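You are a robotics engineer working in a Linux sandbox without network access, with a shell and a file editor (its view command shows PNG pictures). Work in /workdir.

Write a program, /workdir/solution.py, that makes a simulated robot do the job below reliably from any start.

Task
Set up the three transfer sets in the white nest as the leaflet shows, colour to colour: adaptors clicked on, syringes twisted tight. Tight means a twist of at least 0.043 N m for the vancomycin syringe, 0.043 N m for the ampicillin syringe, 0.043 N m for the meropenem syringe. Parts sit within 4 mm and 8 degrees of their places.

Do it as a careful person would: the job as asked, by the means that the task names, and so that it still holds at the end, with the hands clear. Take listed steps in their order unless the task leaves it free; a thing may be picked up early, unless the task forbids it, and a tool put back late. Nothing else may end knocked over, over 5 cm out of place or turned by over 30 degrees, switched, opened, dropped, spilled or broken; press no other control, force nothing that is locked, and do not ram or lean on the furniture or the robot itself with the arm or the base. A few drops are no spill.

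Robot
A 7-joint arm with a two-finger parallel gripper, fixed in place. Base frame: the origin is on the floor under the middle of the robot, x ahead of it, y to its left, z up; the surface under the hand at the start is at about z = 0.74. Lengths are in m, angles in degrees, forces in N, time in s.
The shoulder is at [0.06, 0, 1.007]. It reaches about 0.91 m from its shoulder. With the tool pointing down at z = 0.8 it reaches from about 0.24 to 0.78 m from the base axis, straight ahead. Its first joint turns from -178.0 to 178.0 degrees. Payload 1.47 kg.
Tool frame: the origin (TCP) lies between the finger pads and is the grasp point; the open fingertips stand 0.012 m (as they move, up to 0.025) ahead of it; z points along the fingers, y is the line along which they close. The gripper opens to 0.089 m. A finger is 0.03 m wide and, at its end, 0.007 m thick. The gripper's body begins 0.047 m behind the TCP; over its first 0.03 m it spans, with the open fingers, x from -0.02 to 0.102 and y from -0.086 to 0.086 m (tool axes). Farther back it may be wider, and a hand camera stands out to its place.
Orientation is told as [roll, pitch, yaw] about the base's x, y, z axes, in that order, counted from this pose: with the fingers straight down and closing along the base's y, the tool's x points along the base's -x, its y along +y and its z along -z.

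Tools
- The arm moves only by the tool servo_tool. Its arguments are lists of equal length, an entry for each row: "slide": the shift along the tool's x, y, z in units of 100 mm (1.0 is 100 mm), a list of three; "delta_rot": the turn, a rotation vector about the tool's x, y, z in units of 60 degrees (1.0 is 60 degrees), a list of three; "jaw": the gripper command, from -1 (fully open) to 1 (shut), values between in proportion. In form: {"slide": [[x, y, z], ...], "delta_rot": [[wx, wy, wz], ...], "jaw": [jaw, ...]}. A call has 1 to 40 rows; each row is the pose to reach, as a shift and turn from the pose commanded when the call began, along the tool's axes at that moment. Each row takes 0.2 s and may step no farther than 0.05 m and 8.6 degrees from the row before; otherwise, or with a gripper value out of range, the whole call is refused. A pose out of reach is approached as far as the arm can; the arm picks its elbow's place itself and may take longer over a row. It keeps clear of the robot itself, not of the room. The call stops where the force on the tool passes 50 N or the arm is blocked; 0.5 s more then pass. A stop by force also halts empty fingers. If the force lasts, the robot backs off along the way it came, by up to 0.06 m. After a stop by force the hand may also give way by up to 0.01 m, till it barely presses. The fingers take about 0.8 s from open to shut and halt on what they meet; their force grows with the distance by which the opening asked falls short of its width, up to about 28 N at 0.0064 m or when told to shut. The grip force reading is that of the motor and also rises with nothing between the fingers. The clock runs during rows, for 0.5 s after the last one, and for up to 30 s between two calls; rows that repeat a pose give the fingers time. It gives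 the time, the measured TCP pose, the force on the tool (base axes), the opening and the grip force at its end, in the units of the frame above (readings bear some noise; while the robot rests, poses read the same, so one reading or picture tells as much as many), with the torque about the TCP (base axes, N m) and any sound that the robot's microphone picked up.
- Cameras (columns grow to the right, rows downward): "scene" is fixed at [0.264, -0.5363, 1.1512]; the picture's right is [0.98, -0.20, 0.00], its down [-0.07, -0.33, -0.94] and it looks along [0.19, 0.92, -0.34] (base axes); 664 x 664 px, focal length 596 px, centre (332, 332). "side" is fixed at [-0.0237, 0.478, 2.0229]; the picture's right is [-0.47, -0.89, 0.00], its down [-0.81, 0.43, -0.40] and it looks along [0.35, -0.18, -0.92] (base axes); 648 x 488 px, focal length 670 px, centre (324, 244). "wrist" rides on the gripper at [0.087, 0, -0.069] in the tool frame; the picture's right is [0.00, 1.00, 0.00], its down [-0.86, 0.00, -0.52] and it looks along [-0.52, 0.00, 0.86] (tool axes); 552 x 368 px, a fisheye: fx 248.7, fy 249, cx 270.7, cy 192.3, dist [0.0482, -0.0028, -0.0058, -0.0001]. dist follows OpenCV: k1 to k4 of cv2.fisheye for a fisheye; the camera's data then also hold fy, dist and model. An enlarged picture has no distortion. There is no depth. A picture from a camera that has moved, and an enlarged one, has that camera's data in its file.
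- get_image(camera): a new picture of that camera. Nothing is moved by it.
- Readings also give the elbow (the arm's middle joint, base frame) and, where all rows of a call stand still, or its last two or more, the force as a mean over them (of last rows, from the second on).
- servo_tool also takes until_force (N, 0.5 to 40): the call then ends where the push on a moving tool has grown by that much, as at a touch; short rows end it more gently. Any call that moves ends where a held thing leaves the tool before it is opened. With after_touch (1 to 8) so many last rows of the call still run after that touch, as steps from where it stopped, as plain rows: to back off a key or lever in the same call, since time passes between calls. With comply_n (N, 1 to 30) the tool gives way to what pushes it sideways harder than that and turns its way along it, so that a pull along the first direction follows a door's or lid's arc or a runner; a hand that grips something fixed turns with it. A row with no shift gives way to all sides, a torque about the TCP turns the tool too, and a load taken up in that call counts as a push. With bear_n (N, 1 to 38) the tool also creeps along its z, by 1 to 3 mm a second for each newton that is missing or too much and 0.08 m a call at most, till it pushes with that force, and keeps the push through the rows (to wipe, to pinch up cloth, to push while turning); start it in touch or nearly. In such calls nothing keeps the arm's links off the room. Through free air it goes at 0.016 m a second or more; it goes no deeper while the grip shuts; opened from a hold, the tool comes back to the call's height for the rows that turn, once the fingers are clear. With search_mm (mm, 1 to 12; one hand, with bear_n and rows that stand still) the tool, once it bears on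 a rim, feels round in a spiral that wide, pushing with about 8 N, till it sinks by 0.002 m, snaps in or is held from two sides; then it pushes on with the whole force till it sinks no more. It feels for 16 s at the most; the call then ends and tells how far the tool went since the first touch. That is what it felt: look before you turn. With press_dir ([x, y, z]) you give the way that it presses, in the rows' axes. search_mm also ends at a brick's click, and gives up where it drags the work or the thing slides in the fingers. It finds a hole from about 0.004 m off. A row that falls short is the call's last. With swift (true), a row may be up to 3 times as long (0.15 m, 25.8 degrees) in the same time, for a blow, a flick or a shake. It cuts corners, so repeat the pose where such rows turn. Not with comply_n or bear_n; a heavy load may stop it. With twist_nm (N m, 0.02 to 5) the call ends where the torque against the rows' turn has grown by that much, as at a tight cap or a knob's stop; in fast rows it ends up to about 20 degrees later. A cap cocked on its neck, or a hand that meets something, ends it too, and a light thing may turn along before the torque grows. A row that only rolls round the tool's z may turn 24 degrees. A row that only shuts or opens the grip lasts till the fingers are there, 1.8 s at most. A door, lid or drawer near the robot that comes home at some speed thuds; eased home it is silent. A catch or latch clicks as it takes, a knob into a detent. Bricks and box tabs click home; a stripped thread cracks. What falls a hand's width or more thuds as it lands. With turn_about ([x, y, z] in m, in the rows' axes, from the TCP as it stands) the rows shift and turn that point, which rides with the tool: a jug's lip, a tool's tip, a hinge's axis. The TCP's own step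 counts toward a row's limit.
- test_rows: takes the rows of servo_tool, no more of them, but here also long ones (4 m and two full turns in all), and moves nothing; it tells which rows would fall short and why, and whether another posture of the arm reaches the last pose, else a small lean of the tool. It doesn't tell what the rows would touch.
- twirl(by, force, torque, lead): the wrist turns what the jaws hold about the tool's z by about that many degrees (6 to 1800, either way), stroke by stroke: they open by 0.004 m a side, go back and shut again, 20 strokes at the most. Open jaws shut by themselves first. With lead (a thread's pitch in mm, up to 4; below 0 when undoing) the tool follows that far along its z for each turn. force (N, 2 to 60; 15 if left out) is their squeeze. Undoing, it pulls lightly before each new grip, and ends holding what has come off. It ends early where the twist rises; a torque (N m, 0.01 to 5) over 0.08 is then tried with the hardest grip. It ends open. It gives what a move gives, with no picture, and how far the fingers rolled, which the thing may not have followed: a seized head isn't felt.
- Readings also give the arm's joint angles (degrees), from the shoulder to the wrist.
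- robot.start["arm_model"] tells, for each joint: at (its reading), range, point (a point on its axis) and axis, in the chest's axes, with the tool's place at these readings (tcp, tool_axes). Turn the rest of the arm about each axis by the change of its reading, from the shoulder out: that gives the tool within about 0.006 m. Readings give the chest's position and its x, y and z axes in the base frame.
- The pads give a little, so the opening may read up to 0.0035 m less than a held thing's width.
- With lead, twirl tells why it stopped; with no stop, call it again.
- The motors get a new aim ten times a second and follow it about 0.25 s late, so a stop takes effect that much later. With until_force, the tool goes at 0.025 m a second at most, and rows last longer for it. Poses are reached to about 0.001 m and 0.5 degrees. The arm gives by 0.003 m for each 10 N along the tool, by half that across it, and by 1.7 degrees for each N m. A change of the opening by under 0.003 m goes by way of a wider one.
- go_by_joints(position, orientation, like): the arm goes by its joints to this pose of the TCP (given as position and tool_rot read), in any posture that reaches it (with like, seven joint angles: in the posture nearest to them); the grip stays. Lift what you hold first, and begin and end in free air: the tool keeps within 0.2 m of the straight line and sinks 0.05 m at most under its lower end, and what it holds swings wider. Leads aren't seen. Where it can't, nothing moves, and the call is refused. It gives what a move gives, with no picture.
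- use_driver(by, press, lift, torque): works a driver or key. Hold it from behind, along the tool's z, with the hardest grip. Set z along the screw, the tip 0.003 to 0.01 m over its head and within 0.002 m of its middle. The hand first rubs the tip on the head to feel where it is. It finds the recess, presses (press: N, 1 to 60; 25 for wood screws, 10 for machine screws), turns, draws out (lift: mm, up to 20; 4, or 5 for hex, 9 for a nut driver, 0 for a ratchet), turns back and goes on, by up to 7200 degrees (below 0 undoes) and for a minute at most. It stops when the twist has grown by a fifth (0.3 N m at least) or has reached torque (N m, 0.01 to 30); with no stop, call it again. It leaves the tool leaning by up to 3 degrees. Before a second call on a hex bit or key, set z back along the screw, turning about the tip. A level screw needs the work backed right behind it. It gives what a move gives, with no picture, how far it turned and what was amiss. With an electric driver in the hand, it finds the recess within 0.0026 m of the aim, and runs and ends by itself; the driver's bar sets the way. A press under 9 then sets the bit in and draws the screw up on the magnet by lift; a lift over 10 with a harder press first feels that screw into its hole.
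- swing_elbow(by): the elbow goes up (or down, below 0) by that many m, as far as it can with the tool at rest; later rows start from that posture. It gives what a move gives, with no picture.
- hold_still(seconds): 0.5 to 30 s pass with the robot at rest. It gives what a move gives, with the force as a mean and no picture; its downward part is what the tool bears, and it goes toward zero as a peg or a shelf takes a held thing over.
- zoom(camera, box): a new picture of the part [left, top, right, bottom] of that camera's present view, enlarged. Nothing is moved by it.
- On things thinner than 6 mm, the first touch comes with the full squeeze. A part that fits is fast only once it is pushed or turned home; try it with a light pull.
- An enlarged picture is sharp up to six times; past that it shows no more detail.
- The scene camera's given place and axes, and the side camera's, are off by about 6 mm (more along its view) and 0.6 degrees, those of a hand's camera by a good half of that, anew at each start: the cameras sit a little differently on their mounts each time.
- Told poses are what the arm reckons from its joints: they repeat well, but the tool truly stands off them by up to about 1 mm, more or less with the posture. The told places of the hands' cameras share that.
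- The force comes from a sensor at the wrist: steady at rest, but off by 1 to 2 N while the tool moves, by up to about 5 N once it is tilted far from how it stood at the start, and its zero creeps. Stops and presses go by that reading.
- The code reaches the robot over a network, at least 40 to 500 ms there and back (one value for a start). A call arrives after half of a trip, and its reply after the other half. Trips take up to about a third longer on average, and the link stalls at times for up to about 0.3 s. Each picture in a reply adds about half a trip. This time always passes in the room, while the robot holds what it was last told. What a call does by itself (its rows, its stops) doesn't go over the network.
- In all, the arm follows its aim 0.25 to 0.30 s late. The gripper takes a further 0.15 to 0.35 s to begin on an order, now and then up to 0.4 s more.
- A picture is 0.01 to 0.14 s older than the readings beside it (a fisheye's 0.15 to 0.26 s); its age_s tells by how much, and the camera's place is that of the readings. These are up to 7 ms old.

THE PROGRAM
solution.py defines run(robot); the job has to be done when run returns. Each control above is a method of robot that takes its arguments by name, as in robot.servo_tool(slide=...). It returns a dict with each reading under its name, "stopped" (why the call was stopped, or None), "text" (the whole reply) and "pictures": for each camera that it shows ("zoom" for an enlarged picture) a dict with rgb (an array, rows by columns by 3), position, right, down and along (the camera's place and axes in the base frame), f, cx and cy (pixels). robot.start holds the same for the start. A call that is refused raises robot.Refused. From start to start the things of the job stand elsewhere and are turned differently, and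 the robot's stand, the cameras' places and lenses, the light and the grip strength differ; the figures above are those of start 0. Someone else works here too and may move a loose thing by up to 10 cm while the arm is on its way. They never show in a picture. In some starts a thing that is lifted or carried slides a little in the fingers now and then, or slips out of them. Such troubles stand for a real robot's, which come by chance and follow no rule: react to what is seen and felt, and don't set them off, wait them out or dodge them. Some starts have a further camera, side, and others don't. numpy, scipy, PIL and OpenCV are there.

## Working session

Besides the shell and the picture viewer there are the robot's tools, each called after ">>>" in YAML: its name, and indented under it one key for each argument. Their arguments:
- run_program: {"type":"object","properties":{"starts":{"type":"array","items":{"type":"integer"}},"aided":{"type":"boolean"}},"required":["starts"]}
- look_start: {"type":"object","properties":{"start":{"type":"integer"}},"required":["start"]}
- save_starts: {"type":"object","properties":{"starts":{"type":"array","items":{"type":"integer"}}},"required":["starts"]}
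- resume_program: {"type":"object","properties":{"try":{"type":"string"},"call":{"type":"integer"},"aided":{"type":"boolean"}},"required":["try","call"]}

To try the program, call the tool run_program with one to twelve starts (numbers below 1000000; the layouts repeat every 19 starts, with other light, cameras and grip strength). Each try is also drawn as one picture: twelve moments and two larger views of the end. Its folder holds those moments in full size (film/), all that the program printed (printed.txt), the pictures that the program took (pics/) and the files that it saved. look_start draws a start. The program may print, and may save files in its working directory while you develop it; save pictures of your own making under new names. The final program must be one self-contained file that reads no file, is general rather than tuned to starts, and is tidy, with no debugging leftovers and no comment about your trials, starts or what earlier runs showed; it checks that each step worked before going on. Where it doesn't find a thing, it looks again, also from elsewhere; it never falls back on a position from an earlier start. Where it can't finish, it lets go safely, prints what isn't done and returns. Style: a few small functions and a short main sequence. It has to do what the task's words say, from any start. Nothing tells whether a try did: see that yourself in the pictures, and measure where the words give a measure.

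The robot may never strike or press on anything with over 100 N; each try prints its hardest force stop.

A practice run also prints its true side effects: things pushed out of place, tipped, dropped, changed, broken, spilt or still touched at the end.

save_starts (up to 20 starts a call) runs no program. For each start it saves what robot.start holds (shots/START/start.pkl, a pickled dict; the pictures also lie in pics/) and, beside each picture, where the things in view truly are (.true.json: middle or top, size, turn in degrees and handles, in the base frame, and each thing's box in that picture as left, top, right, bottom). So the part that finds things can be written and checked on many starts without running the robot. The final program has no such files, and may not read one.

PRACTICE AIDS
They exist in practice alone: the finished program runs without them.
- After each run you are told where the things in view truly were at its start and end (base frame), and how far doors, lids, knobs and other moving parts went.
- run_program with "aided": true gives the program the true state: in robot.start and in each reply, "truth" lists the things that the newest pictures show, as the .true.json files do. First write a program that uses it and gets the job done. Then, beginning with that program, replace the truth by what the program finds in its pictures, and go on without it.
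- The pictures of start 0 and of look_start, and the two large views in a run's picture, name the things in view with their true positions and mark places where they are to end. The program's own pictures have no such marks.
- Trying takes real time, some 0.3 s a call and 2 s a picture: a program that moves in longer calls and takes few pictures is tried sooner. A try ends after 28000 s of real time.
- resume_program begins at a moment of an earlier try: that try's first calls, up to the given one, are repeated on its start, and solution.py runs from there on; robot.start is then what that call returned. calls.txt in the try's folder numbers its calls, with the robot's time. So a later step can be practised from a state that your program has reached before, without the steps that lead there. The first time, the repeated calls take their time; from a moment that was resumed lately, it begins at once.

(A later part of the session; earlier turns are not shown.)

```bash
cd /workdir; ls; wc -l src/*; cat dev/build.sh; cat src/a_head.py src/b_find.py
```

```text
dev
log.txt
pics
runs
shots
solution.py
src
start0
  126 src/a_head.py
  281 src/b_find.py
  221 src/c_fit.py
  109 src/d_arm.py
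  268 src/e_plan.py
  158 src/f_look.py
  294 src/g_job.py
   51 src/z_debug.py
 1508 total
cd /workdir; cat src/[a-z]_*.py > solution.py; python3 -c "import solution"
"""Sets up three transfer sets (vial, adaptor, syringe) in the nest, colour to colour.

Lengths are in metres and angles in degrees, except in the shape tables, which are in millimetres.
A part's pose is a 4 x 4 matrix with its origin at the part's foot and its z along the part's axis.
"""
import collections
import itertools

import cv2
import numpy as np
from scipy.optimize import least_squares
from scipy.spatial.transform import Rotation

MM = 0.001
UP = np.array([0.0, 0.0, 1.0])
TABLE = 0.740
SHOULDER = np.array([0.06, 0.0, 0.0])
COLOURS = ("blue", "green", "red")
KINDS = ("vial", "adaptor", "syringe")
RANDOM = np.random.default_rng(0)

# Outlines of the round parts as (height, radius), from the foot up.
PROFILE = {
    "vial": [(0, 19), (2, 21), (51, 21), (60, 10), (63.9, 8), (64, 10), (73, 10)],
    "adaptor": [(0, 14.5), (14, 14.5), (17, 12), (17.1, 7.5), (29, 7.5), (29.1, 3.9), (37, 3.9)],
    "syringe": [(0, 6.8), (8, 6.8), (13, 10.5), (100, 10.5), (100.1, 4), (111.9, 4), (112, 10.5), (114, 10.5)],
}


class Trouble(Exception):
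    """A step did not work out."""


# ---------------------------------------------------------------- geometry

def unit(v):
    return v / (np.linalg.norm(v, axis=-1, keepdims=True) + 1e-12)


def pose(position=(0, 0, 0), **turns):
    """A pose from a position and turns about its own axes, such as pose(p, z=90, y=10)."""
    matrix = np.eye(4)
    matrix[:3, 3] = position
    for axis, angle in turns.items():
        matrix[:3, :3] = matrix[:3, :3] @ Rotation.from_euler(axis, angle, degrees=True).as_matrix()
    return matrix


def apply(matrix, points):
    return points @ np.swapaxes(matrix[..., :3, :3], -1, -2) + matrix[..., None, :3, 3]


def shifted(matrix, shift):
    return pose(shift) @ matrix


def between(start, end, count):
    """Poses in equal steps from one pose to another, the last of them at the end."""
    turn = Rotation.from_matrix(end[:3, :3] @ start[:3, :3].T)
    poses = [shifted(start, (end - start)[:3, 3] * (i + 1) / count) for i in range(count)]
    for i, matrix in enumerate(poses):
        matrix[:3, :3] = (turn ** ((i + 1) / count)).as_matrix() @ matrix[:3, :3]
    return poses


def heading(angle):
    angle = np.radians(angle)
    return np.stack([np.cos(angle), np.sin(angle), 0 * angle], -1)


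def bearing(v):
    return np.degrees(np.arctan2(v[..., 1], v[..., 0]))


def lean(matrix):
    return np.degrees(np.arccos(np.clip(matrix[2, 2], -1, 1)))


def pitch(matrix):
    """How far a pose's z is turned about the y axis."""
    return np.degrees(np.arctan2(matrix[0, 2], matrix[2, 2]))


def grid(*axes):
    return np.stack(np.meshgrid(*axes, indexing="ij"), -1).reshape(-1, len(axes)).astype(float)


def ring(radius, height, angles):
    return radius * heading(np.array(angles, float)) + height * UP


def ramp(value, low, high):
    return np.clip((value - low) / (high - low), 0, 1)


def length(kind):
    return PROFILE[kind][-1][0] * MM


def centre(kind, where):
    return where[:3, 3] + length(kind) / 2 * where[:3, 2]


def lowest(kind, foot, axis):
    """The height of a part's lowest point."""
    height, radius = np.array(PROFILE[kind]).T * MM
    rise = axis[..., 2:]
    return foot[..., 2] + (height * rise - radius * np.sqrt(np.abs(1 - rise ** 2))).min(-1)


def hand_boxes(opening):
    """The hand as boxes (low corner, high corner) in the tool frame, in millimetres."""
    half = opening / MM / 2
    tip = np.interp(half, [10, 21, 33, 44.5], [25, 22.5, 18.5, 12])
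    boxes = []
    for x, y0, y1, z0, z1 in [(15, half, half + 7, tip - 15, tip), (15, half, half + 13, tip - 38, tip - 15),
                              (17, half + 4, half + 24, tip - 50, tip - 32), (17, half + 10, half + 42, tip - 80, tip - 50)]:
        boxes += [((-x, y0, z0), (x, y1, z1)), ((-x, -y1, z0), (x, -y0, z1))]
    return boxes + [((-21, -53, -85), (21, 53, -47)), ((-58, -20, -130), (-30, 20, -85)), ((-38, -50, -150), (38, 50, -85)),
                    ((76, -15, -95), (108, 15, -61)), ((35, -6, -125), (80, 6, -90)), ((-50, -50, -300), (50, 50, -150))]


def box_points(low, high, step):
    points = grid(*[np.linspace(a, b, int(np.ceil((b - a) / step)) + 1) for a, b in zip(low, high)])
    return points[(np.isclose(points, low) | np.isclose(points, high)).any(1)] * MM


# ---------------------------------------------------------------- pictures

BOARD, BRIGHT, DARK, CREAM, SEEN, OWN = 3, 4, 5, 6, 7, 8


class View:
    """One picture: its camera, maps of its colours, and where the hand hides the scene."""

    def __init__(self, picture, white, mount, tool=None, opening=None):
        self.camera = {key: value for key, value in picture.items() if key != "rgb"}
        self.axes = np.array([picture["right"], picture["down"], picture["along"]])
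        self.eye, self.mount, self.tool = np.array(picture["position"]), mount, tool
        self.rgb = cv2.GaussianBlur((picture["rgb"] / white).astype(np.float32), (0, 0), 0.6)
        red, green, blue = np.log(self.rgb + 0.1).transpose(2, 0, 1)
        a, b, light = red - green, blue - green, np.log(self.rgb.mean(2) + 0.01)
        glare = 0.25 * ramp(light, -0.05, 0.1) * ramp(b - a, 0.2, 0.35) * (b > 0)
        seen = self.unhidden(opening, light < -0.8)
        maps = [ramp(b + glare, 0.14, 0.26) * ramp(b + 0.5 * a + glare, 0.07, 0.14) * ramp(a, 0.15, 0.05),
                ramp(np.minimum(-a, -b), 0.1, 0.26), ramp(a, 0.2, 0.5),
                ramp(np.hypot(a + 0.24, b - 0.16), 0.17, 0.09), ramp(light, 0.03, 0.25), ramp(light, -0.15, -0.45),
                ramp(a - b, 0.03, 0.07) * ramp(np.hypot(a, b), 0.2, 0.14) * ramp(light, -0.1, 0.1), seen]
        self.maps = np.dstack([(255 * m * seen).astype(np.uint8) for m in maps])

    def project(self, points):
        """Pixel columns and rows of points; the mount corrects the camera's given place."""
        turn = Rotation.from_rotvec(self.mount[3:]).as_matrix() @ self.axes
        v = points @ turn.T.astype(points.dtype) + (self.mount[:3] - turn @ self.eye).astype(points.dtype)
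        x, y, z, c = v[..., 0], v[..., 1], v[..., 2], self.camera
        if c.get("model") == "fisheye":
            across = np.sqrt(x * x + y * y) + 1e-9
            angle = np.minimum(np.arctan2(across, z), 1.5)
            square, k = angle * angle, c["dist"]
            scale = angle * (1 + square * (k[0] + square * (k[1] + square * (k[2] + square * k[3])))) / across
        else:
            scale = 1 / np.maximum(z, 0.005)
        return np.stack([c["cx"] - 0.5 + c["f"] * scale * x, c["cy"] - 0.5 + c.get("fy", c["f"]) * scale * y], -1)

    def unhidden(self, opening, black):
        seen = np.zeros(black.shape, np.uint8)
        seen[2:-2, 2:-2] = 1
        inside = seen.copy()
        if self.camera.get("model") == "fisheye":
            rows, columns = np.indices(seen.shape)
            seen[np.hypot(columns - self.camera["cx"], rows - self.camera["cy"]) > 265] = 0
        if self.tool is not None:
            margin = 1.5 if self.mount.any() else 4
            for i, (low, high) in enumerate(hand_boxes(opening)[:9]):
                points = apply(self.tool, box_points(np.array(low) - margin, np.array(high) + margin, 15))
                cv2.fillConvexPoly(inside if i < 8 else seen, cv2.convexHull(self.project(points).astype(np.int32)), 0)
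        return seen & (inside | (cv2.dilate(black.astype(np.uint8), np.ones((5, 5), np.uint8)) == 0))

    def without_cloths(self):
        """Leave out patches of colour that are far too large for a part."""
        for colour in range(3):
            patch = (self.maps[..., colour] > 60).astype(np.uint8)
            patch = cv2.morphologyEx(cv2.medianBlur(patch, 7), cv2.MORPH_OPEN, np.ones((29, 29), np.uint8))
            self.maps[cv2.dilate(patch, np.ones((25, 25), np.uint8)) > 0, colour] = 0
        return self

    def without(self, things, channels=slice(None)):
        """Leave out what is covered by things, each given by its points."""
        cover = np.zeros(self.maps.shape[:2], np.uint8)
        for points in things:
            cv2.fillConvexPoly(cover, cv2.convexHull(self.project(points).clip(-9999, 9999).astype(np.int32)), 1)
        self.maps[cover > 0, channels] = 0
        return self

    def pixels(self, points):
        """Indices of the pixels that show these points; points out of view land on the unseen border."""
        height, width = self.maps.shape[:2]
        at = self.project(points.astype(np.float32)) + 0.5
        return np.clip(at[..., 1], 0, height - 1).astype(int), np.clip(at[..., 0], 0, width - 1).astype(int)


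def table_colour(pictures):
    middles = [p["rgb"][len(p["rgb"]) // 8:, 120:-120][::4, ::4].reshape(-1, 3) for p in pictures]
    pixels = np.concatenate(middles)
    return np.median(pixels[pixels.mean(1) > 0.6 * np.median(pixels.mean(1))], 0)


# ---------------------------------------------------------------- finding things by their colours

ANY, SIDE, TOP = 0, 1, 2
FAN, ROUND, FLANKS = (-50, -25, 0, 25, 50), range(0, 360, 60), (-90, 90)
HOLES = np.array([(-75, 6, 31), (0, 6, 31), (75, 6, 31)])
SLEEVES = np.array([(-75, 72, 46), (0, 72, 46), (75, 72, 46)])


def leaflet_face(across, up):
    """Points of the leaflet's sloping front, by their place across it and their height."""
    points = grid(across, [0], up)
    return points + np.outer(points[:, 2], [0, 0.505, 0]) - [0, 96.5, 0]


# What a thing looks like: (points, map, weight, from where they show). A negative weight expects
# the colour to be absent. On round parts, x points toward the camera.
MARKS = {
    "vial": [(ring(7.5, 73, ROUND), OWN, 0.35, TOP), (ring(10, 68, FAN), OWN, 0.3, SIDE), (ring(21, 40, FAN), OWN, 0.5, SIDE),
             (ring(17, 55, FAN), OWN, -0.3, ANY), (ring(15, 70, (-90, 90, -120, 120)), OWN, -0.3, ANY),
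             (ring(21, 20, FAN), OWN, -0.2, SIDE), (ring(27, 40, FLANKS), OWN, -0.2, ANY)],
    "adaptor": [(ring(11.5, 16, (-90, -45, 0, 45, 90)), OWN, 0.5, TOP), (ring(14, 8, (-65, -30, 0, 30, 65)), OWN, 0.5, SIDE),
                (ring(3, 29, ROUND), OWN, -0.4, TOP), (ring(20, 8, FLANKS), OWN, -0.3, ANY), (ring(19, -3, FAN), OWN, -0.3, ANY),
                (ring(2, 30, ROUND), DARK, -0.1, ANY)],
    "syringe": [(ring(10.5, 78, FAN), OWN, 0.45, SIDE), (ring(10.5, 86, FAN), OWN, 0.35, SIDE), (ring(16, 82, FLANKS), OWN, -0.4, ANY),
                (ring(10.5, 60, FAN), OWN, -0.3, SIDE), (ring(5, 113, ROUND), OWN, -0.3, ANY), (ring(5, 113, ROUND), BRIGHT, 0.3, TOP),
                (ring(4, 18, ROUND), DARK, 0.25, SIDE), (ring(17, 18, FLANKS), DARK, -0.2, SIDE)],
    "nest": [(grid([x - 26, x - 13, x, x + 13, x + 26], [-33, -23], [31]), i, 0.4, ANY) for i, x in enumerate(HOLES[:, 0])]
            + [(grid([x - 25, x, x + 25], [-43, -14], [31]), i, -0.3, ANY) for i, x in enumerate(HOLES[:, 0])]
            + [(grid([-105, -37, 37, 105], [-12, 10, 32], [31]), BRIGHT, 0.2, ANY)],
    "board": [(grid(range(-100, 101, 25), [-80, -40, 0, 40, 92], [6]), BOARD, 0.8, ANY), (grid([-100, 100], [-92], [6]), BOARD, 0.2, ANY),
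              (grid([-115, 115], range(-90, 61, 30), [3]), BOARD, -0.5, ANY), (grid(range(-90, 91, 30), [-108, 108], [3]), BOARD, -0.5, ANY),
              (grid(range(-50, 51, 10), [-91], [6]), BOARD, -0.15, ANY)],
    "leaflet": [(leaflet_face([-202, 202], range(15, 260, 30)), CREAM, 0.5, ANY), (leaflet_face(range(-180, 181, 40), [6, 130]), CREAM, 0.5, ANY),
                (leaflet_face([-219, 219], range(60, 260, 30)), CREAM, -0.5, ANY),
                (grid(range(-180, 181, 40), [-105], [0]), CREAM, -0.5, ANY)],
}
ANCHOR = {"vial": 69, "adaptor": 9, "syringe": 82}


def agreement(kind, colour, guesses, views):
    """How well each guess (origin, then axis of a part or x direction of a flat thing) suits the views."""
    points = (np.concatenate([m[0] for m in MARKS[kind]]) * MM).astype(np.float32)
    channel, weight, facing = np.concatenate([[(c, w / len(p), f)] * len(p) for p, c, w, f in MARKS[kind]]).T
    channel = np.where(channel == OWN, colour, channel).astype(int)
    origin, axis = guesses[:, :3], unit(guesses[:, 3:])
    total, possible = 0, 0
    for view in views:
        if kind in KINDS:
            ray = unit(view.eye - origin - ANCHOR[kind] * MM * axis)
            end_on = (ray * axis).sum(1)
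            front = unit(ray - end_on[:, None] * axis)
            frame = np.stack([front, np.cross(axis, front), axis], 1)
            shows = np.stack([1 + 0 * end_on, ramp(np.abs(end_on), 0.96, 0.8), ramp(end_on, 0, 0.5)], 1)[:, facing.astype(int)]
        else:
            frame, shows = np.stack([axis, np.cross(UP, axis), UP + 0 * axis], 1), 1
        rows, columns = view.pixels(origin[:, None] + points @ frame)
        total += (view.maps[rows, columns, channel] * shows) @ weight
        possible += (view.maps[rows, columns, SEEN] * shows) @ np.maximum(weight, 0)
    return total / (possible + 25 * len(views))


def best_guess(score, guesses, spread, starts=5):
    """The best of the guesses after a random climb from each of the few most promising ones."""
    if not len(guesses):
        return -1, None
    values = np.concatenate([score(guesses[i:i + 1500]) for i in range(0, len(guesses), 1500)])
    found = []
    for _ in range(starts):
        guess = guesses[values.argmax()]
        values[(np.abs(guesses - guess) / (spread + 1e-3)).max(1) < 3] = -9
        for step in range(8):
            tries = guess + RANDOM.normal(size=(60, 6)) * spread * 0.8 ** step
            guess = tries[np.argsort(score(tries))[-6:]].mean(0)
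        found.append((score(guess[None])[0], guess))
    return max(found, key=lambda pair: pair[0])


def colour_shares(points, views):
    """For each point and map, the share of the views that show that colour at or beside the point."""
    total = np.zeros((len(points), SEEN + 1), np.float32)
    for view in views:
        rows, columns = view.pixels(points)
        total += cv2.dilate(view.maps, np.ones((5, 5), np.uint8))[rows, columns]
    return total / (total[:, SEEN:] + 25 * len(views))


def table_points(step):
    points = grid(np.arange(-0.9, 1.1, step), np.arange(-1, 1, step), [TABLE])
    distance = np.linalg.norm((points - SHOULDER)[:, :2], axis=1)
    return points[(distance > 0.22) & (distance < 1.02)]


def pairs(first, second):
    return np.hstack([np.repeat(first, len(second), 0), np.tile(second, (len(first), 1))])


def find_fixture(kind, views):
    """The pose of the nest, the board or the leaflet, or None."""
    channel, spot, step = {"nest": (1, (0, -28, 31), 0.008), "board": (BOARD, (0, 0, 6), 0.025),
                           "leaflet": (CREAM, leaflet_face([0], [130])[0], 0.035)}[kind]
    points = table_points(step)
    shares = colour_shares(points + spot[2] * MM * UP, views)[:, channel]
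    guesses = pairs(points[shares > 0.35], heading(np.arange(0, 360, 10.0)))
    guesses[:, :3] -= spot[1] * MM * np.cross(UP, guesses[:, 3:])
    if kind == "leaflet":
        guesses = guesses[(np.cross(UP, guesses[:, 3:]) * unit(guesses[:, :3] * [1, 1, 0])).sum(1) > 0]
    spread = np.array([step / 2, step / 2, 0, 0.07, 0.07, 0])
    value, guess = best_guess(lambda g: agreement(kind, 0, g, views), guesses, spread, 8)
    print(kind, round(float(value), 2))  # DEBUG
    return pose(guess[:3], z=bearing(guess[3:])) if value > 0.25 else None


def part_pose(foot, axis):
    matrix = pose(foot)
    matrix[:3, :3] = Rotation.align_vectors([axis], [UP])[0].as_matrix()
    return matrix


def find_part(kind, colour, spots, views, nest, doubts):
    """The score and pose of the part that best explains one of these coloured spots.

    It has to rest on the table or on the nest, and counts less at a place where it was sought in vain.
    """
    def by_foot(guesses):
        axis = unit(guesses[:, 3:])
        return np.hstack([guesses[:, :3] - ANCHOR[kind] * MM * axis, axis])

    def afloat(guesses):
        height = lowest(kind, guesses[:, :3], guesses[:, 3:]) - TABLE
        on_nest = fixture_distance("nest", nest, guesses[:, :3] * [1, 1, 0] + TABLE * UP) < 0.01
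        return np.maximum.reduce([-0.004 - height, height - 0.01 - 0.025 * on_nest, 0 * height])

    def score(guesses):
        doubt = sum(0.3 * (np.linalg.norm(guesses[:, :3] - spot, axis=1) < 0.02) for spot in doubts)
        guesses = by_foot(guesses)
        return agreement(kind, colour, guesses, views) - 30 * afloat(guesses) - 0.08 * ramp(guesses[:, 5], 1, 0.7) - doubt

    tipped = [np.sin(tilt) * heading(np.arange(0, 360, 20.0)) + np.cos(tilt) * UP for tilt in np.radians([30, 60, 90])]
    found = []
    for axes in (UP[None], np.concatenate(tipped)):
        guesses = pairs(spots, axes)
        guesses = guesses[afloat(by_foot(guesses)) < 0.001]
        guesses = RANDOM.permutation(guesses)[:12000]
        found.append(best_guess(score, guesses, np.array([0.003] * 3 + [0.12 if len(axes) > 1 else 0.04] * 3), 3))
    value, guess = max(found, key=lambda pair: pair[0])
    return value, None if guess is None else part_pose(*by_foot(guess[None]).reshape(2, 3))


def find_parts(wanted, views, free, nest, doubts):
    """Poses of the wanted (kind, colour) parts; `free` tells which points are not in known things."""
    for view, colour in itertools.product(views, range(3)):
        view.without([apply(nest, grid(HOLES[colour, 0] + [-33, 33], [-38, -18], [31]) * MM)], colour)
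    floor = table_points(0.006)
    floor = floor[colour_shares(floor, views)[:, SEEN] > 0.6]
    spots = [[], [], []]
    for height in np.arange(0.008, 0.11, 0.006):
        shares = colour_shares(floor + height * UP, views)
        for colour in range(3):
            spots[colour].append(floor[shares[:, colour] > 0.25] + height * UP)
    found = {}
    for colour in range(3):
        left = np.concatenate(spots[colour])
        left, kinds = left[free(left)], [kind for kind, c in wanted if c == colour]
        while kinds:
            value, where, kind = max((find_part(k, colour, left, views, nest, doubts[k, colour]) + (k,) for k in kinds),
                                     key=lambda found: found[0])
            print(kind, colour, round(float(value), 2), len(left))  # DEBUG
            if value < 0.15:
                break
            found[kind, colour] = where
            kinds.remove(kind)
            left = left[part_distance(kind, where, left) > 0.008]
    return found


def part_distance(kind, where, points):
    """How far points are outside a part, taken as a cylinder."""
    radius = {"vial": 21, "adaptor": 14.5, "syringe": 18}[kind] * MM
    return cylinder_distance(apply(np.linalg.inv(where), points), radius, length(kind))


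def cylinder_distance(local, radius, height):
    across = np.hypot(local[..., 0], local[..., 1]) - radius
    along = np.abs(local[..., 2] - height / 2) - height / 2
    return np.hypot(np.maximum(across, 0), np.maximum(along, 0)) + np.minimum(np.maximum(across, along), 0)


def fixture_distance(kind, where, points):
    """How far points are outside the nest, the board with its rings and sleeves, or the leaflet."""
    local = apply(np.linalg.inv(where), points)
    x, y, z = np.moveaxis(local / MM, -1, 0)
    if kind == "nest":
        return np.maximum.reduce([np.abs(x) - 115, np.abs(y) - 42, z - 31]) * MM
    if kind == "leaflet":
        return np.maximum.reduce([np.abs(x) - 210, 0.451 * z - 0.893 * (y + 96.5), y - 97, z - 265]) * MM
    column = np.abs(np.abs(x) - 37.5) - 37.5
    return np.minimum.reduce([np.maximum.reduce([np.abs(x) - 107.5, np.abs(y) - 100, z - 6]),
                              np.maximum(np.hypot(column, y - 72) - 14, z - 46),
                              np.maximum(np.abs(np.hypot(column, y) - 24) - 2, z - 12)]) * MM
```

```bash
cd /workdir; cat src/c_fit.py src/d_arm.py
```

```text
# ---------------------------------------------------------------- measuring things by their edges

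# Edges of the round parts: circles as (height, radius) and flanks as (from, to, radius).
CIRCLES = {"vial": [(72.1, 10.1), (73.3, 4.5), (64.6, 10.1), (47.8, 21.1), (34.6, 21)],
           "adaptor": [(0.6, 14.5), (14.2, 14.5), (16.5, 7.6), (28.3, 7.5), (36, 3.8)],
           "syringe": [(113.7, 10.7), (95.4, 10.7), (73.2, 10.6)]}
FLANK_LINES = {"vial": [(64, 73, 10), (10, 47, 21)],
               "adaptor": [(0, 14, 14.6), (17, 29, 7.5)],
               "syringe": [(14, 96, 10.5)]}
FLANGE = 99.3

# Circles (height, radius) on the parts that have the set's colour, and circles that have no colour.
COLOURED = {"vial": [(73.2, 7), (68.5, 10.2)], "adaptor": [(4, 14.7), (10, 14.7), (17.2, 10.5)],
            "syringe": [(77, 10.7), (92, 10.7)]}
PLAIN = {"vial": [(73.2, 2.5), (61, 13.5)], "adaptor": [(23, 7.7), (29.2, 5.7), (33, 4.1), (37.2, 2)],
         "syringe": [(114.2, 7), (60, 10.7)]}


def circle(centre, radius):
    angles = np.linspace(0, 360, int(3 * radius) + 8, endpoint=False)
    return np.hstack([ring(radius, 0, angles) + centre, heading(angles + 90)])


def circles(table):
    return [circle(height * UP, radius) for height, radius in table]


def line(start, end):
    start, end = np.array(start, float), np.array(end, float)
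    points = np.linspace(start, end, int(np.linalg.norm(end - start) / 2) + 2)[1:-1]
    return np.hstack([points, 0 * points + unit(end - start)])


def rectangle(centre, length, width):
    corners = np.array([(-1, -1, 0), (1, -1, 0), (1, 1, 0), (-1, 1, 0)]) * [length / 2, width / 2, 0] + centre
    return [line(corners[i - 1], corners[i]) for i in range(4)]


FIXED_EDGES = {
    "nest": [circle(hole, 21.7) for hole in HOLES] + rectangle((0, 0, 31), 223.8, 78)
            + [edge for x in HOLES[:, 0] for edge in rectangle((x, -28, 31), 62.2, 15.8)],
    "shut fingers": [line((12, side * y0, z0), (12, side * y1, z1)) for side in (-1, 1) for y0, z0, y1, z1 in
                     [(6.33, 9, 6.33, 26), (12.32, -6, 12.32, 8), (6.5, 8.7, 12.5, 8.7), (1, 26.8, 6, 26.8)]],
}


def shown(kind, where, view, curves):
    """The points of a thing's curves that a view shows, and their tangents, in the thing's frame."""
    curves = np.concatenate(curves)
    if kind in KINDS:
        eye = apply(np.linalg.inv(where), view.eye[None])[0] / MM
        ray = curves[:, None, :3] + unit(eye - curves[:, :3])[:, None] * np.arange(2, 90, 1.5)[:, None]
        inside = np.hypot(ray[..., 0], ray[..., 1]) < np.interp(ray[..., 2], *np.array(PROFILE[kind]).T, 0, 0) - 0.3
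        if kind == "syringe":
            inside |= (np.abs(ray - 98.2 * UP) < [18, 10.5, 1]).all(-1)
        curves = curves[~inside.any(1)]
    if kind != "shut fingers":
        curves = curves[view.maps[view.pixels(apply(where, curves[:, :3] * MM)) + (SEEN,)] > 0]
    return curves[:, :3] * MM, curves[:, 3:]


def outline(kind, where, view, flange):
    """A thing's edge points in its own frame, their pixels, and the pixel steps for a metre across the edges."""
    if kind in KINDS:
        eye = apply(np.linalg.inv(where), view.eye[None])[0] / MM
        curves = circles(CIRCLES[kind]) + rectangle(FLANGE * UP, 36.3, 21.3) * (flange and kind == "syringe")
        for low, high, radius in FLANK_LINES[kind]:
            graze = np.degrees(np.arccos(min(radius / np.hypot(*eye[:2]), 1)))
            curves += [line(p + low * UP, p + high * UP) for p in ring(radius, 0, bearing(eye) + np.array([graze, -graze]))]
    local, tangent = shown(kind, where, view, curves if kind in KINDS else FIXED_EDGES[kind])
    points = apply(where, local)
    at = view.project(points)
    normal = unit(view.project(apply(where, local + 0.1 * MM * tangent)) - at)[:, ::-1] * [1, -1]
    return local, at, normal * view.camera["f"] / np.linalg.norm(points - view.eye, axis=1)[:, None]


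def contrast(view, spots, step):
    """How much the picture changes over these spots, from a step before them to a step after."""
    if not len(spots):
        return spots[..., 0]
    before, after = (cv2.remap(view.rgb, (spots + way * step).astype(np.float32), None, cv2.INTER_LINEAR,
                               borderMode=cv2.BORDER_REPLICATE) for way in (-1, 1))
    change = (after - before) / (0.4 + (after + before).mean(2, keepdims=True) / 2)
    return np.linalg.norm(3 * change - 2.4 * change.mean(2, keepdims=True), axis=2)


def match_edges(kind, where, view, reach, flange=True):
    """For each edge point: the strongest edge in the picture within `reach` across it."""
    local, at, across = outline(kind, where, view, flange)
    offsets = np.linspace(-reach, reach, 41)
    strength = contrast(view, at[:, None] + across[:, None] * offsets[:, None], 1.2 * unit(across)[:, None])
    best = (strength * np.exp(-(offsets / reach) ** 2)).argmax(1)
    weight = ramp(strength[np.arange(len(best)), best] - strength.min(1), 0.025, 0.15)
    return local, at + across * offsets[best, None], across / (across ** 2).sum(1, keepdims=True), weight


def edge_votes(kind, where, views):
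    """For each edge point: near 1 if the picture changes across it and not along it, about 0 by chance."""
    votes = []
    for view in views:
        _, at, across = outline(kind, where, view, True)
        along = across[:, None, ::-1] * [1, -1]
        spots = at[:, None] + along * np.linspace(-0.6, 0.6, 5)[:, None] * MM
        over, beside = ((contrast(view, spots, 0.45 * MM * step) ** 2).mean(1) for step in (across[:, None], along))
        votes.append((over - beside) / (over + beside + 0.03 ** 2))
    return np.concatenate(votes)


def edge_support(kind, where, views):
    votes = edge_votes(kind, where, views)
    return votes.sum() / (max(len(votes), 90 * len(views)) + 10)


def colour_support(kind, colour, where, views):
    """The lesser of two shares: of a part's coloured points, and of its plain points, that look so."""
    shares = []
    for table, wanted in ((COLOURED, 255), (PLAIN, 0)):
        points = [apply(where, shown(kind, where, view, circles(table[kind]))[0]) for view in views]
        values = np.concatenate([view.maps[view.pixels(p) + (colour,)] for view, p in zip(views, points)])
        shares.append(1 - np.abs(values / 255 - wanted / 255).sum() / (len(values) + 6))
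    return min(shares)


def support(key, where, views):
    """How well the edges and the colours in the views bear out a part at this pose."""
    return edge_support(key[0], where, views) * ramp(colour_support(*key, where, views), 0.15, 0.35)


def fit(kind, where, views, freedom, about=None, flange=True, hand=None):
    """The pose that lays a thing's outline on the edges in the views.

    `freedom` tells how far it may shift along (mm) and turn about the axes of the frame `about`.
    With `hand`, views of the shut fingers, the camera's mount is corrected too.
    """
    about = where if about is None else about
    scale = np.concatenate([np.array(freedom[:3]) * MM, np.radians(freedom[3:])])

    def sights(x):
        change = pose(x[:3] * scale[:3])
        change[:3, :3] = Rotation.from_rotvec(x[3:6] * scale[3:]).as_matrix()
        now = about @ change @ np.linalg.inv(about) @ where
        if hand:
            views[0].mount[:] = x[6:] * np.repeat([0.003, 0.006], 3)
        fingers = [("shut fingers", view.tool, view) for view in hand] if hand and reach < 0.0028 else []
        return [(kind, now, view) for view in views] + fingers

    def misses(x):
        return np.concatenate([((view.project(apply(now, local)) - target) * across).sum(1)
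                               for (_, now, view), (local, target, across, _) in zip(sights(x), matches)])

    x = np.zeros(12 if hand else 6)
    for reach in np.array([8, 6, 4] * (kind == "nest") + [3, 2.5, 2, 1.5, 1, 1]) * MM:
        matches = [match_edges(*sight, reach, flange) for sight in sights(x)]
        weight = np.concatenate([m[3] for m in matches])
        for _ in range(2):
            trust = np.sqrt(weight / (1 + (misses(x) / (0.3 * reach)) ** 2)) / (0.8 * MM)
            x = least_squares(lambda y: np.concatenate([misses(y) * trust, y]), x, max_nfev=3).x
    return sights(x)[0][1]


def with_flange(where, views):
    """A syringe's pose, turned so that its x lies along the finger flange."""
    def strength(turned):
        matches = [match_edges("syringe", turned, view, 0.8 * MM) for view in views]
        return np.concatenate([weight[local[:, 2] == FLANGE * MM] for local, _, _, weight in matches] + [[0]]).mean()

    return max((where @ pose(z=angle) for angle in range(0, 180, 5)), key=strength)


def refit(key, starts, views, freedom, about=None):
    """The best of the fits from several starting poses, and its support."""
    fits = [fit(key[0], start, views, freedom, start @ pose(ANCHOR[key[0]] * MM * UP) if about is None else about)
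            for start in starts]
    return max(((where, support(key, where, views)) for where in fits), key=lambda pair: pair[1])


def measure_part(key, rough, views, attempts=16):
    """A part's exact pose from close views, and its support; the search widens until the part is found."""
    kind, height = key[0], ANCHOR[key[0]] * MM

    def by_foot(guesses):
        return np.hstack([guesses[:, :3] - height * unit(guesses[:, 3:]), unit(guesses[:, 3:])])

    best, spread = (rough, -1), np.repeat([0.002, 0.05], 3)
    for attempt in range(attempts):
        guess = np.concatenate([anchor(kind, rough), rough[:3, 2]])
        if attempt:
            guesses = guess + RANDOM.normal(size=(1500, 6)) * spread * min(attempt, 6)
            if attempt % 4 == 3:
                guesses[:, 3:] = unit(RANDOM.normal(size=(1500, 3)))
                guesses[:, :3] += RANDOM.uniform(0, height - length(kind) / 2, (1500, 1)) * (guesses[:, 3:] - rough[:3, 2])
            guess = best_guess(lambda g: agreement(*key, by_foot(g), views), guesses, spread, 1)[1]
            guess += RANDOM.normal(size=6) * spread * attempt / 8
        if attempt % 3 == 1 and unit(guess[3:])[2] > 0.9:
            guess[3:] = UP
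        start = part_pose(*by_foot(guess[None]).reshape(2, 3))
        start = fit(kind, start, views, (4, 4, 4, 10, 10, 0), start @ pose(height * UP), flange=False)
        if kind == "syringe":
            start = with_flange(start, views)
        best = max(best, refit(key, [start], views, (3, 3, 3, 8, 8, 8 * (kind == "syringe"))), key=lambda pair: pair[1])
        if best[1] > 0.68:
            break
    return best


def measure_held(key, tool, held, views):
    """A held part's pose in the tool's frame: as before, unless it has slid or swung between the pads."""
    where, slant, spin = tool @ held, pitch(held), 2 * (key[0] == "syringe")
    middle, pads = (tool @ pose(point, y=slant) for point in (centre(key[0], held), 0.012 * UP))
    sliding, swinging = (0.2, 0.3, 3, 0.5, 0.4, spin), (1, 0.3, 0.7, 0.5, 4, spin)
    slid = [where @ pose(slide * MM * UP) for slide in range(-21, 16, 3)]
    swung = [pivot @ pose(y=turn) @ np.linalg.inv(pivot) @ where for pivot in (middle, pads) for turn in range(-40, 41, 5)]
    best, backing = refit(key, [where], views, sliding, middle)
    for starts, freedom, gain in ((slid, sliding, 0.05), (swung, swinging, 0.15)):
        if backing < 0.78:
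            other, value = refit(key, starts, views, freedom, middle)
            if value > backing + gain:
                best, backing = refit(key, [other], views, freedom, middle)
    print("   in hand", round(backing, 2), ((best - where)[:3, 3] / MM).round(1), round(pitch(np.linalg.inv(tool) @ best) - slant, 1))  # DEBUG
    return np.linalg.inv(tool) @ best if backing > 0.35 else held

# ---------------------------------------------------------------- the arm

FINGERS_DOWN = np.diag([-1.0, 1.0, -1.0])
JOINT_LIMITS = np.array([(-170, 170), (-110, 112), (-1, 1), (30, 172), (-170, 170), (-88, 165), (-158, 158)])
FULL_OPENING = 0.0887


class Arm:
    """The robot's controls, its last readings and a model of its joints."""

    def __init__(self, robot):
        self.robot, self.jaw = robot, -1.0
        self.note(robot.hold_still(seconds=0.5))
        model, chest = robot.start["arm_model"], np.array(robot.start["chest position"])
        self.zero, self.points, self.axes = np.array(model["at"]), model["point"] + chest, unit(np.array(model["axis"]))
        self.zero_tool = pose(model["tcp"] + chest)
        self.zero_tool[:3, :3] = np.array(model["tool_axes"]).T
        self.lens = apply(np.linalg.inv(self.tool), np.array([robot.start["pictures"]["wrist"]["position"]]))
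        self.free_force = self.force

    def note(self, reply):
        self.reply, self.opening, self.resting = reply, reply["gripper_width"], False
        self.tool = pose(reply["position"])
        self.tool[:3, :3] = Rotation.from_euler("xyz", reply["tool_rot"], degrees=True).as_matrix() @ FINGERS_DOWN
        self.joints, self.force, self.moment = (np.array(reply[key]) for key in ("joint angles", "force", "moment"))
        return reply

    def rest(self):
        """Come to rest, so that a picture and the readings belong together."""
        if not self.resting:
            self.note(self.robot.hold_still(seconds=0.5))
            self.resting = True

    def forward(self, joints):
        """Tool poses, and the points and axes of the joints, for rows of joint angles."""
        chain, points, axes = np.tile(np.eye(4), (len(joints), 1, 1)), [], []
        for point, axis, angle in zip(self.points, self.axes, np.radians(joints - self.zero).T):
            points.append(chain[:, :3, :3] @ point + chain[:, :3, 3])
            axes.append(chain[:, :3, :3] @ axis)
            chain[:, :3, :3] = chain[:, :3, :3] @ Rotation.from_rotvec(np.outer(angle, axis)).as_matrix()
            chain[:, :3, 3] = points[-1] - chain[:, :3, :3] @ point
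        return chain @ self.zero_tool, np.stack(points, 1), np.stack(axes, 1)

    def solve(self, goals):
        """Joint angles with the elbow up for tool poses, and which of the poses are well within reach."""
        joints = np.tile([0.0, 15, 0, 100, 0, 65, 0], (len(goals), 1))
        joints[:, 0] = bearing(goals[:, :3, 3] - 0.2 * goals[:, :3, 2] - SHOULDER)
        joints[:, 6] = (joints[:, 0] - bearing(goals[:, :3, 1]) + 90) % 360 - 180
        used = [0, 1, 3, 4, 5, 6]
        for _ in range(25):
            tools, points, axes = self.forward(joints)
            turn = Rotation.from_matrix(goals[:, :3, :3] @ np.swapaxes(tools[:, :3, :3], 1, 2)).as_rotvec()
            error = np.hstack([goals[:, :3, 3] - tools[:, :3, 3], 0.3 * turn])
            jacobian = np.concatenate([np.cross(axes, tools[:, None, :3, 3] - points), 0.3 * axes], 2)[:, used]
            step = np.linalg.solve(jacobian @ np.swapaxes(jacobian, 1, 2) + 1e-4 * np.eye(6), jacobian @ error[..., None])[..., 0]
            joints[:, used] += np.degrees(step / np.maximum(1, np.abs(step).max(1, keepdims=True) / 0.4))
        joints[:, 6] = (joints[:, 6] + 180) % 360 - 180
        within = ((joints >= JOINT_LIMITS[:, 0]) & (joints <= JOINT_LIMITS[:, 1])).all(1)
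        return joints, within & (np.linalg.norm(error, axis=1) < MM)

    def follow(self, goals, **options):
        """Run through tool poses, one row each."""
        steps = np.linalg.inv(self.tool) @ np.array(goals)
        return self.note(self.robot.servo_tool(
            slide=(steps[:, :3, 3] / 0.1).tolist(), jaw=[self.jaw] * len(steps),
            delta_rot=(Rotation.from_matrix(steps[:, :3, :3]).as_rotvec(degrees=True) / 60).tolist(), **options))

    def move(self, goal, step=0.02, **options):
        """Go straight to a tool pose."""
        angle = np.degrees(Rotation.from_matrix(goal[:3, :3] @ self.tool[:3, :3].T).magnitude())
        count = int(min(max(np.linalg.norm((goal - self.tool)[:3, 3]) / step, angle / 7), 38)) + 1
        return self.follow(between(self.tool, goal, count) + [goal], **options)

    def settle(self, goal):
        """Go to a tool pose and correct what is left of the way."""
        for _ in range(4):
            self.move(goal)
            if np.linalg.norm(goal[:3, 3] - self.tool[:3, 3]) < 0.6 * MM:
                break

    def swing(self, goal, joints):
        """Go by the joints to a tool pose."""
        angles = Rotation.from_matrix(goal[:3, :3] @ FINGERS_DOWN).as_euler("xyz", degrees=True)
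        self.note(self.robot.go_by_joints(position=goal[:3, 3].tolist(), orientation=angles.tolist(), like=joints.tolist()))
        if np.linalg.norm(goal[:3, 3] - self.tool[:3, 3]) > 0.01:
            raise Trouble(f"the arm did not arrive ({self.reply['stopped']})")

    def grip(self, opening):
        jaw = float(np.clip(1 - 2 * opening / FULL_OPENING, -1, 1))
        if jaw != self.jaw:
            self.jaw = jaw
            self.follow([self.tool])

    def press(self, goals, force, sink=0.001, **options):
        """Run through tool poses while pressing down on a thing that may sink by about so much.

        The loaded arm gives upward and outward, so the press is aimed a little inward.
        """
        reach = (self.tool[:3, 3] - SHOULDER) * [1, 1, 0]
        give = (0.2 * unit(reach) + (1.5 * np.linalg.norm(reach) - 0.15) * UP) * MM
        way = -unit(force * give + sink * UP)
        return self.follow(goals, bear_n=float(np.clip(force - self.free_force @ way, 1, 30)),
                           press_dir=(self.tool[:3, :3].T @ way).tolist(), **options)

    def unload(self):
        """Give way until the hand barely presses."""
        if (self.force - self.free_force)[2] > 3:
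            self.press([self.tool] * 8, 1, 0)
```

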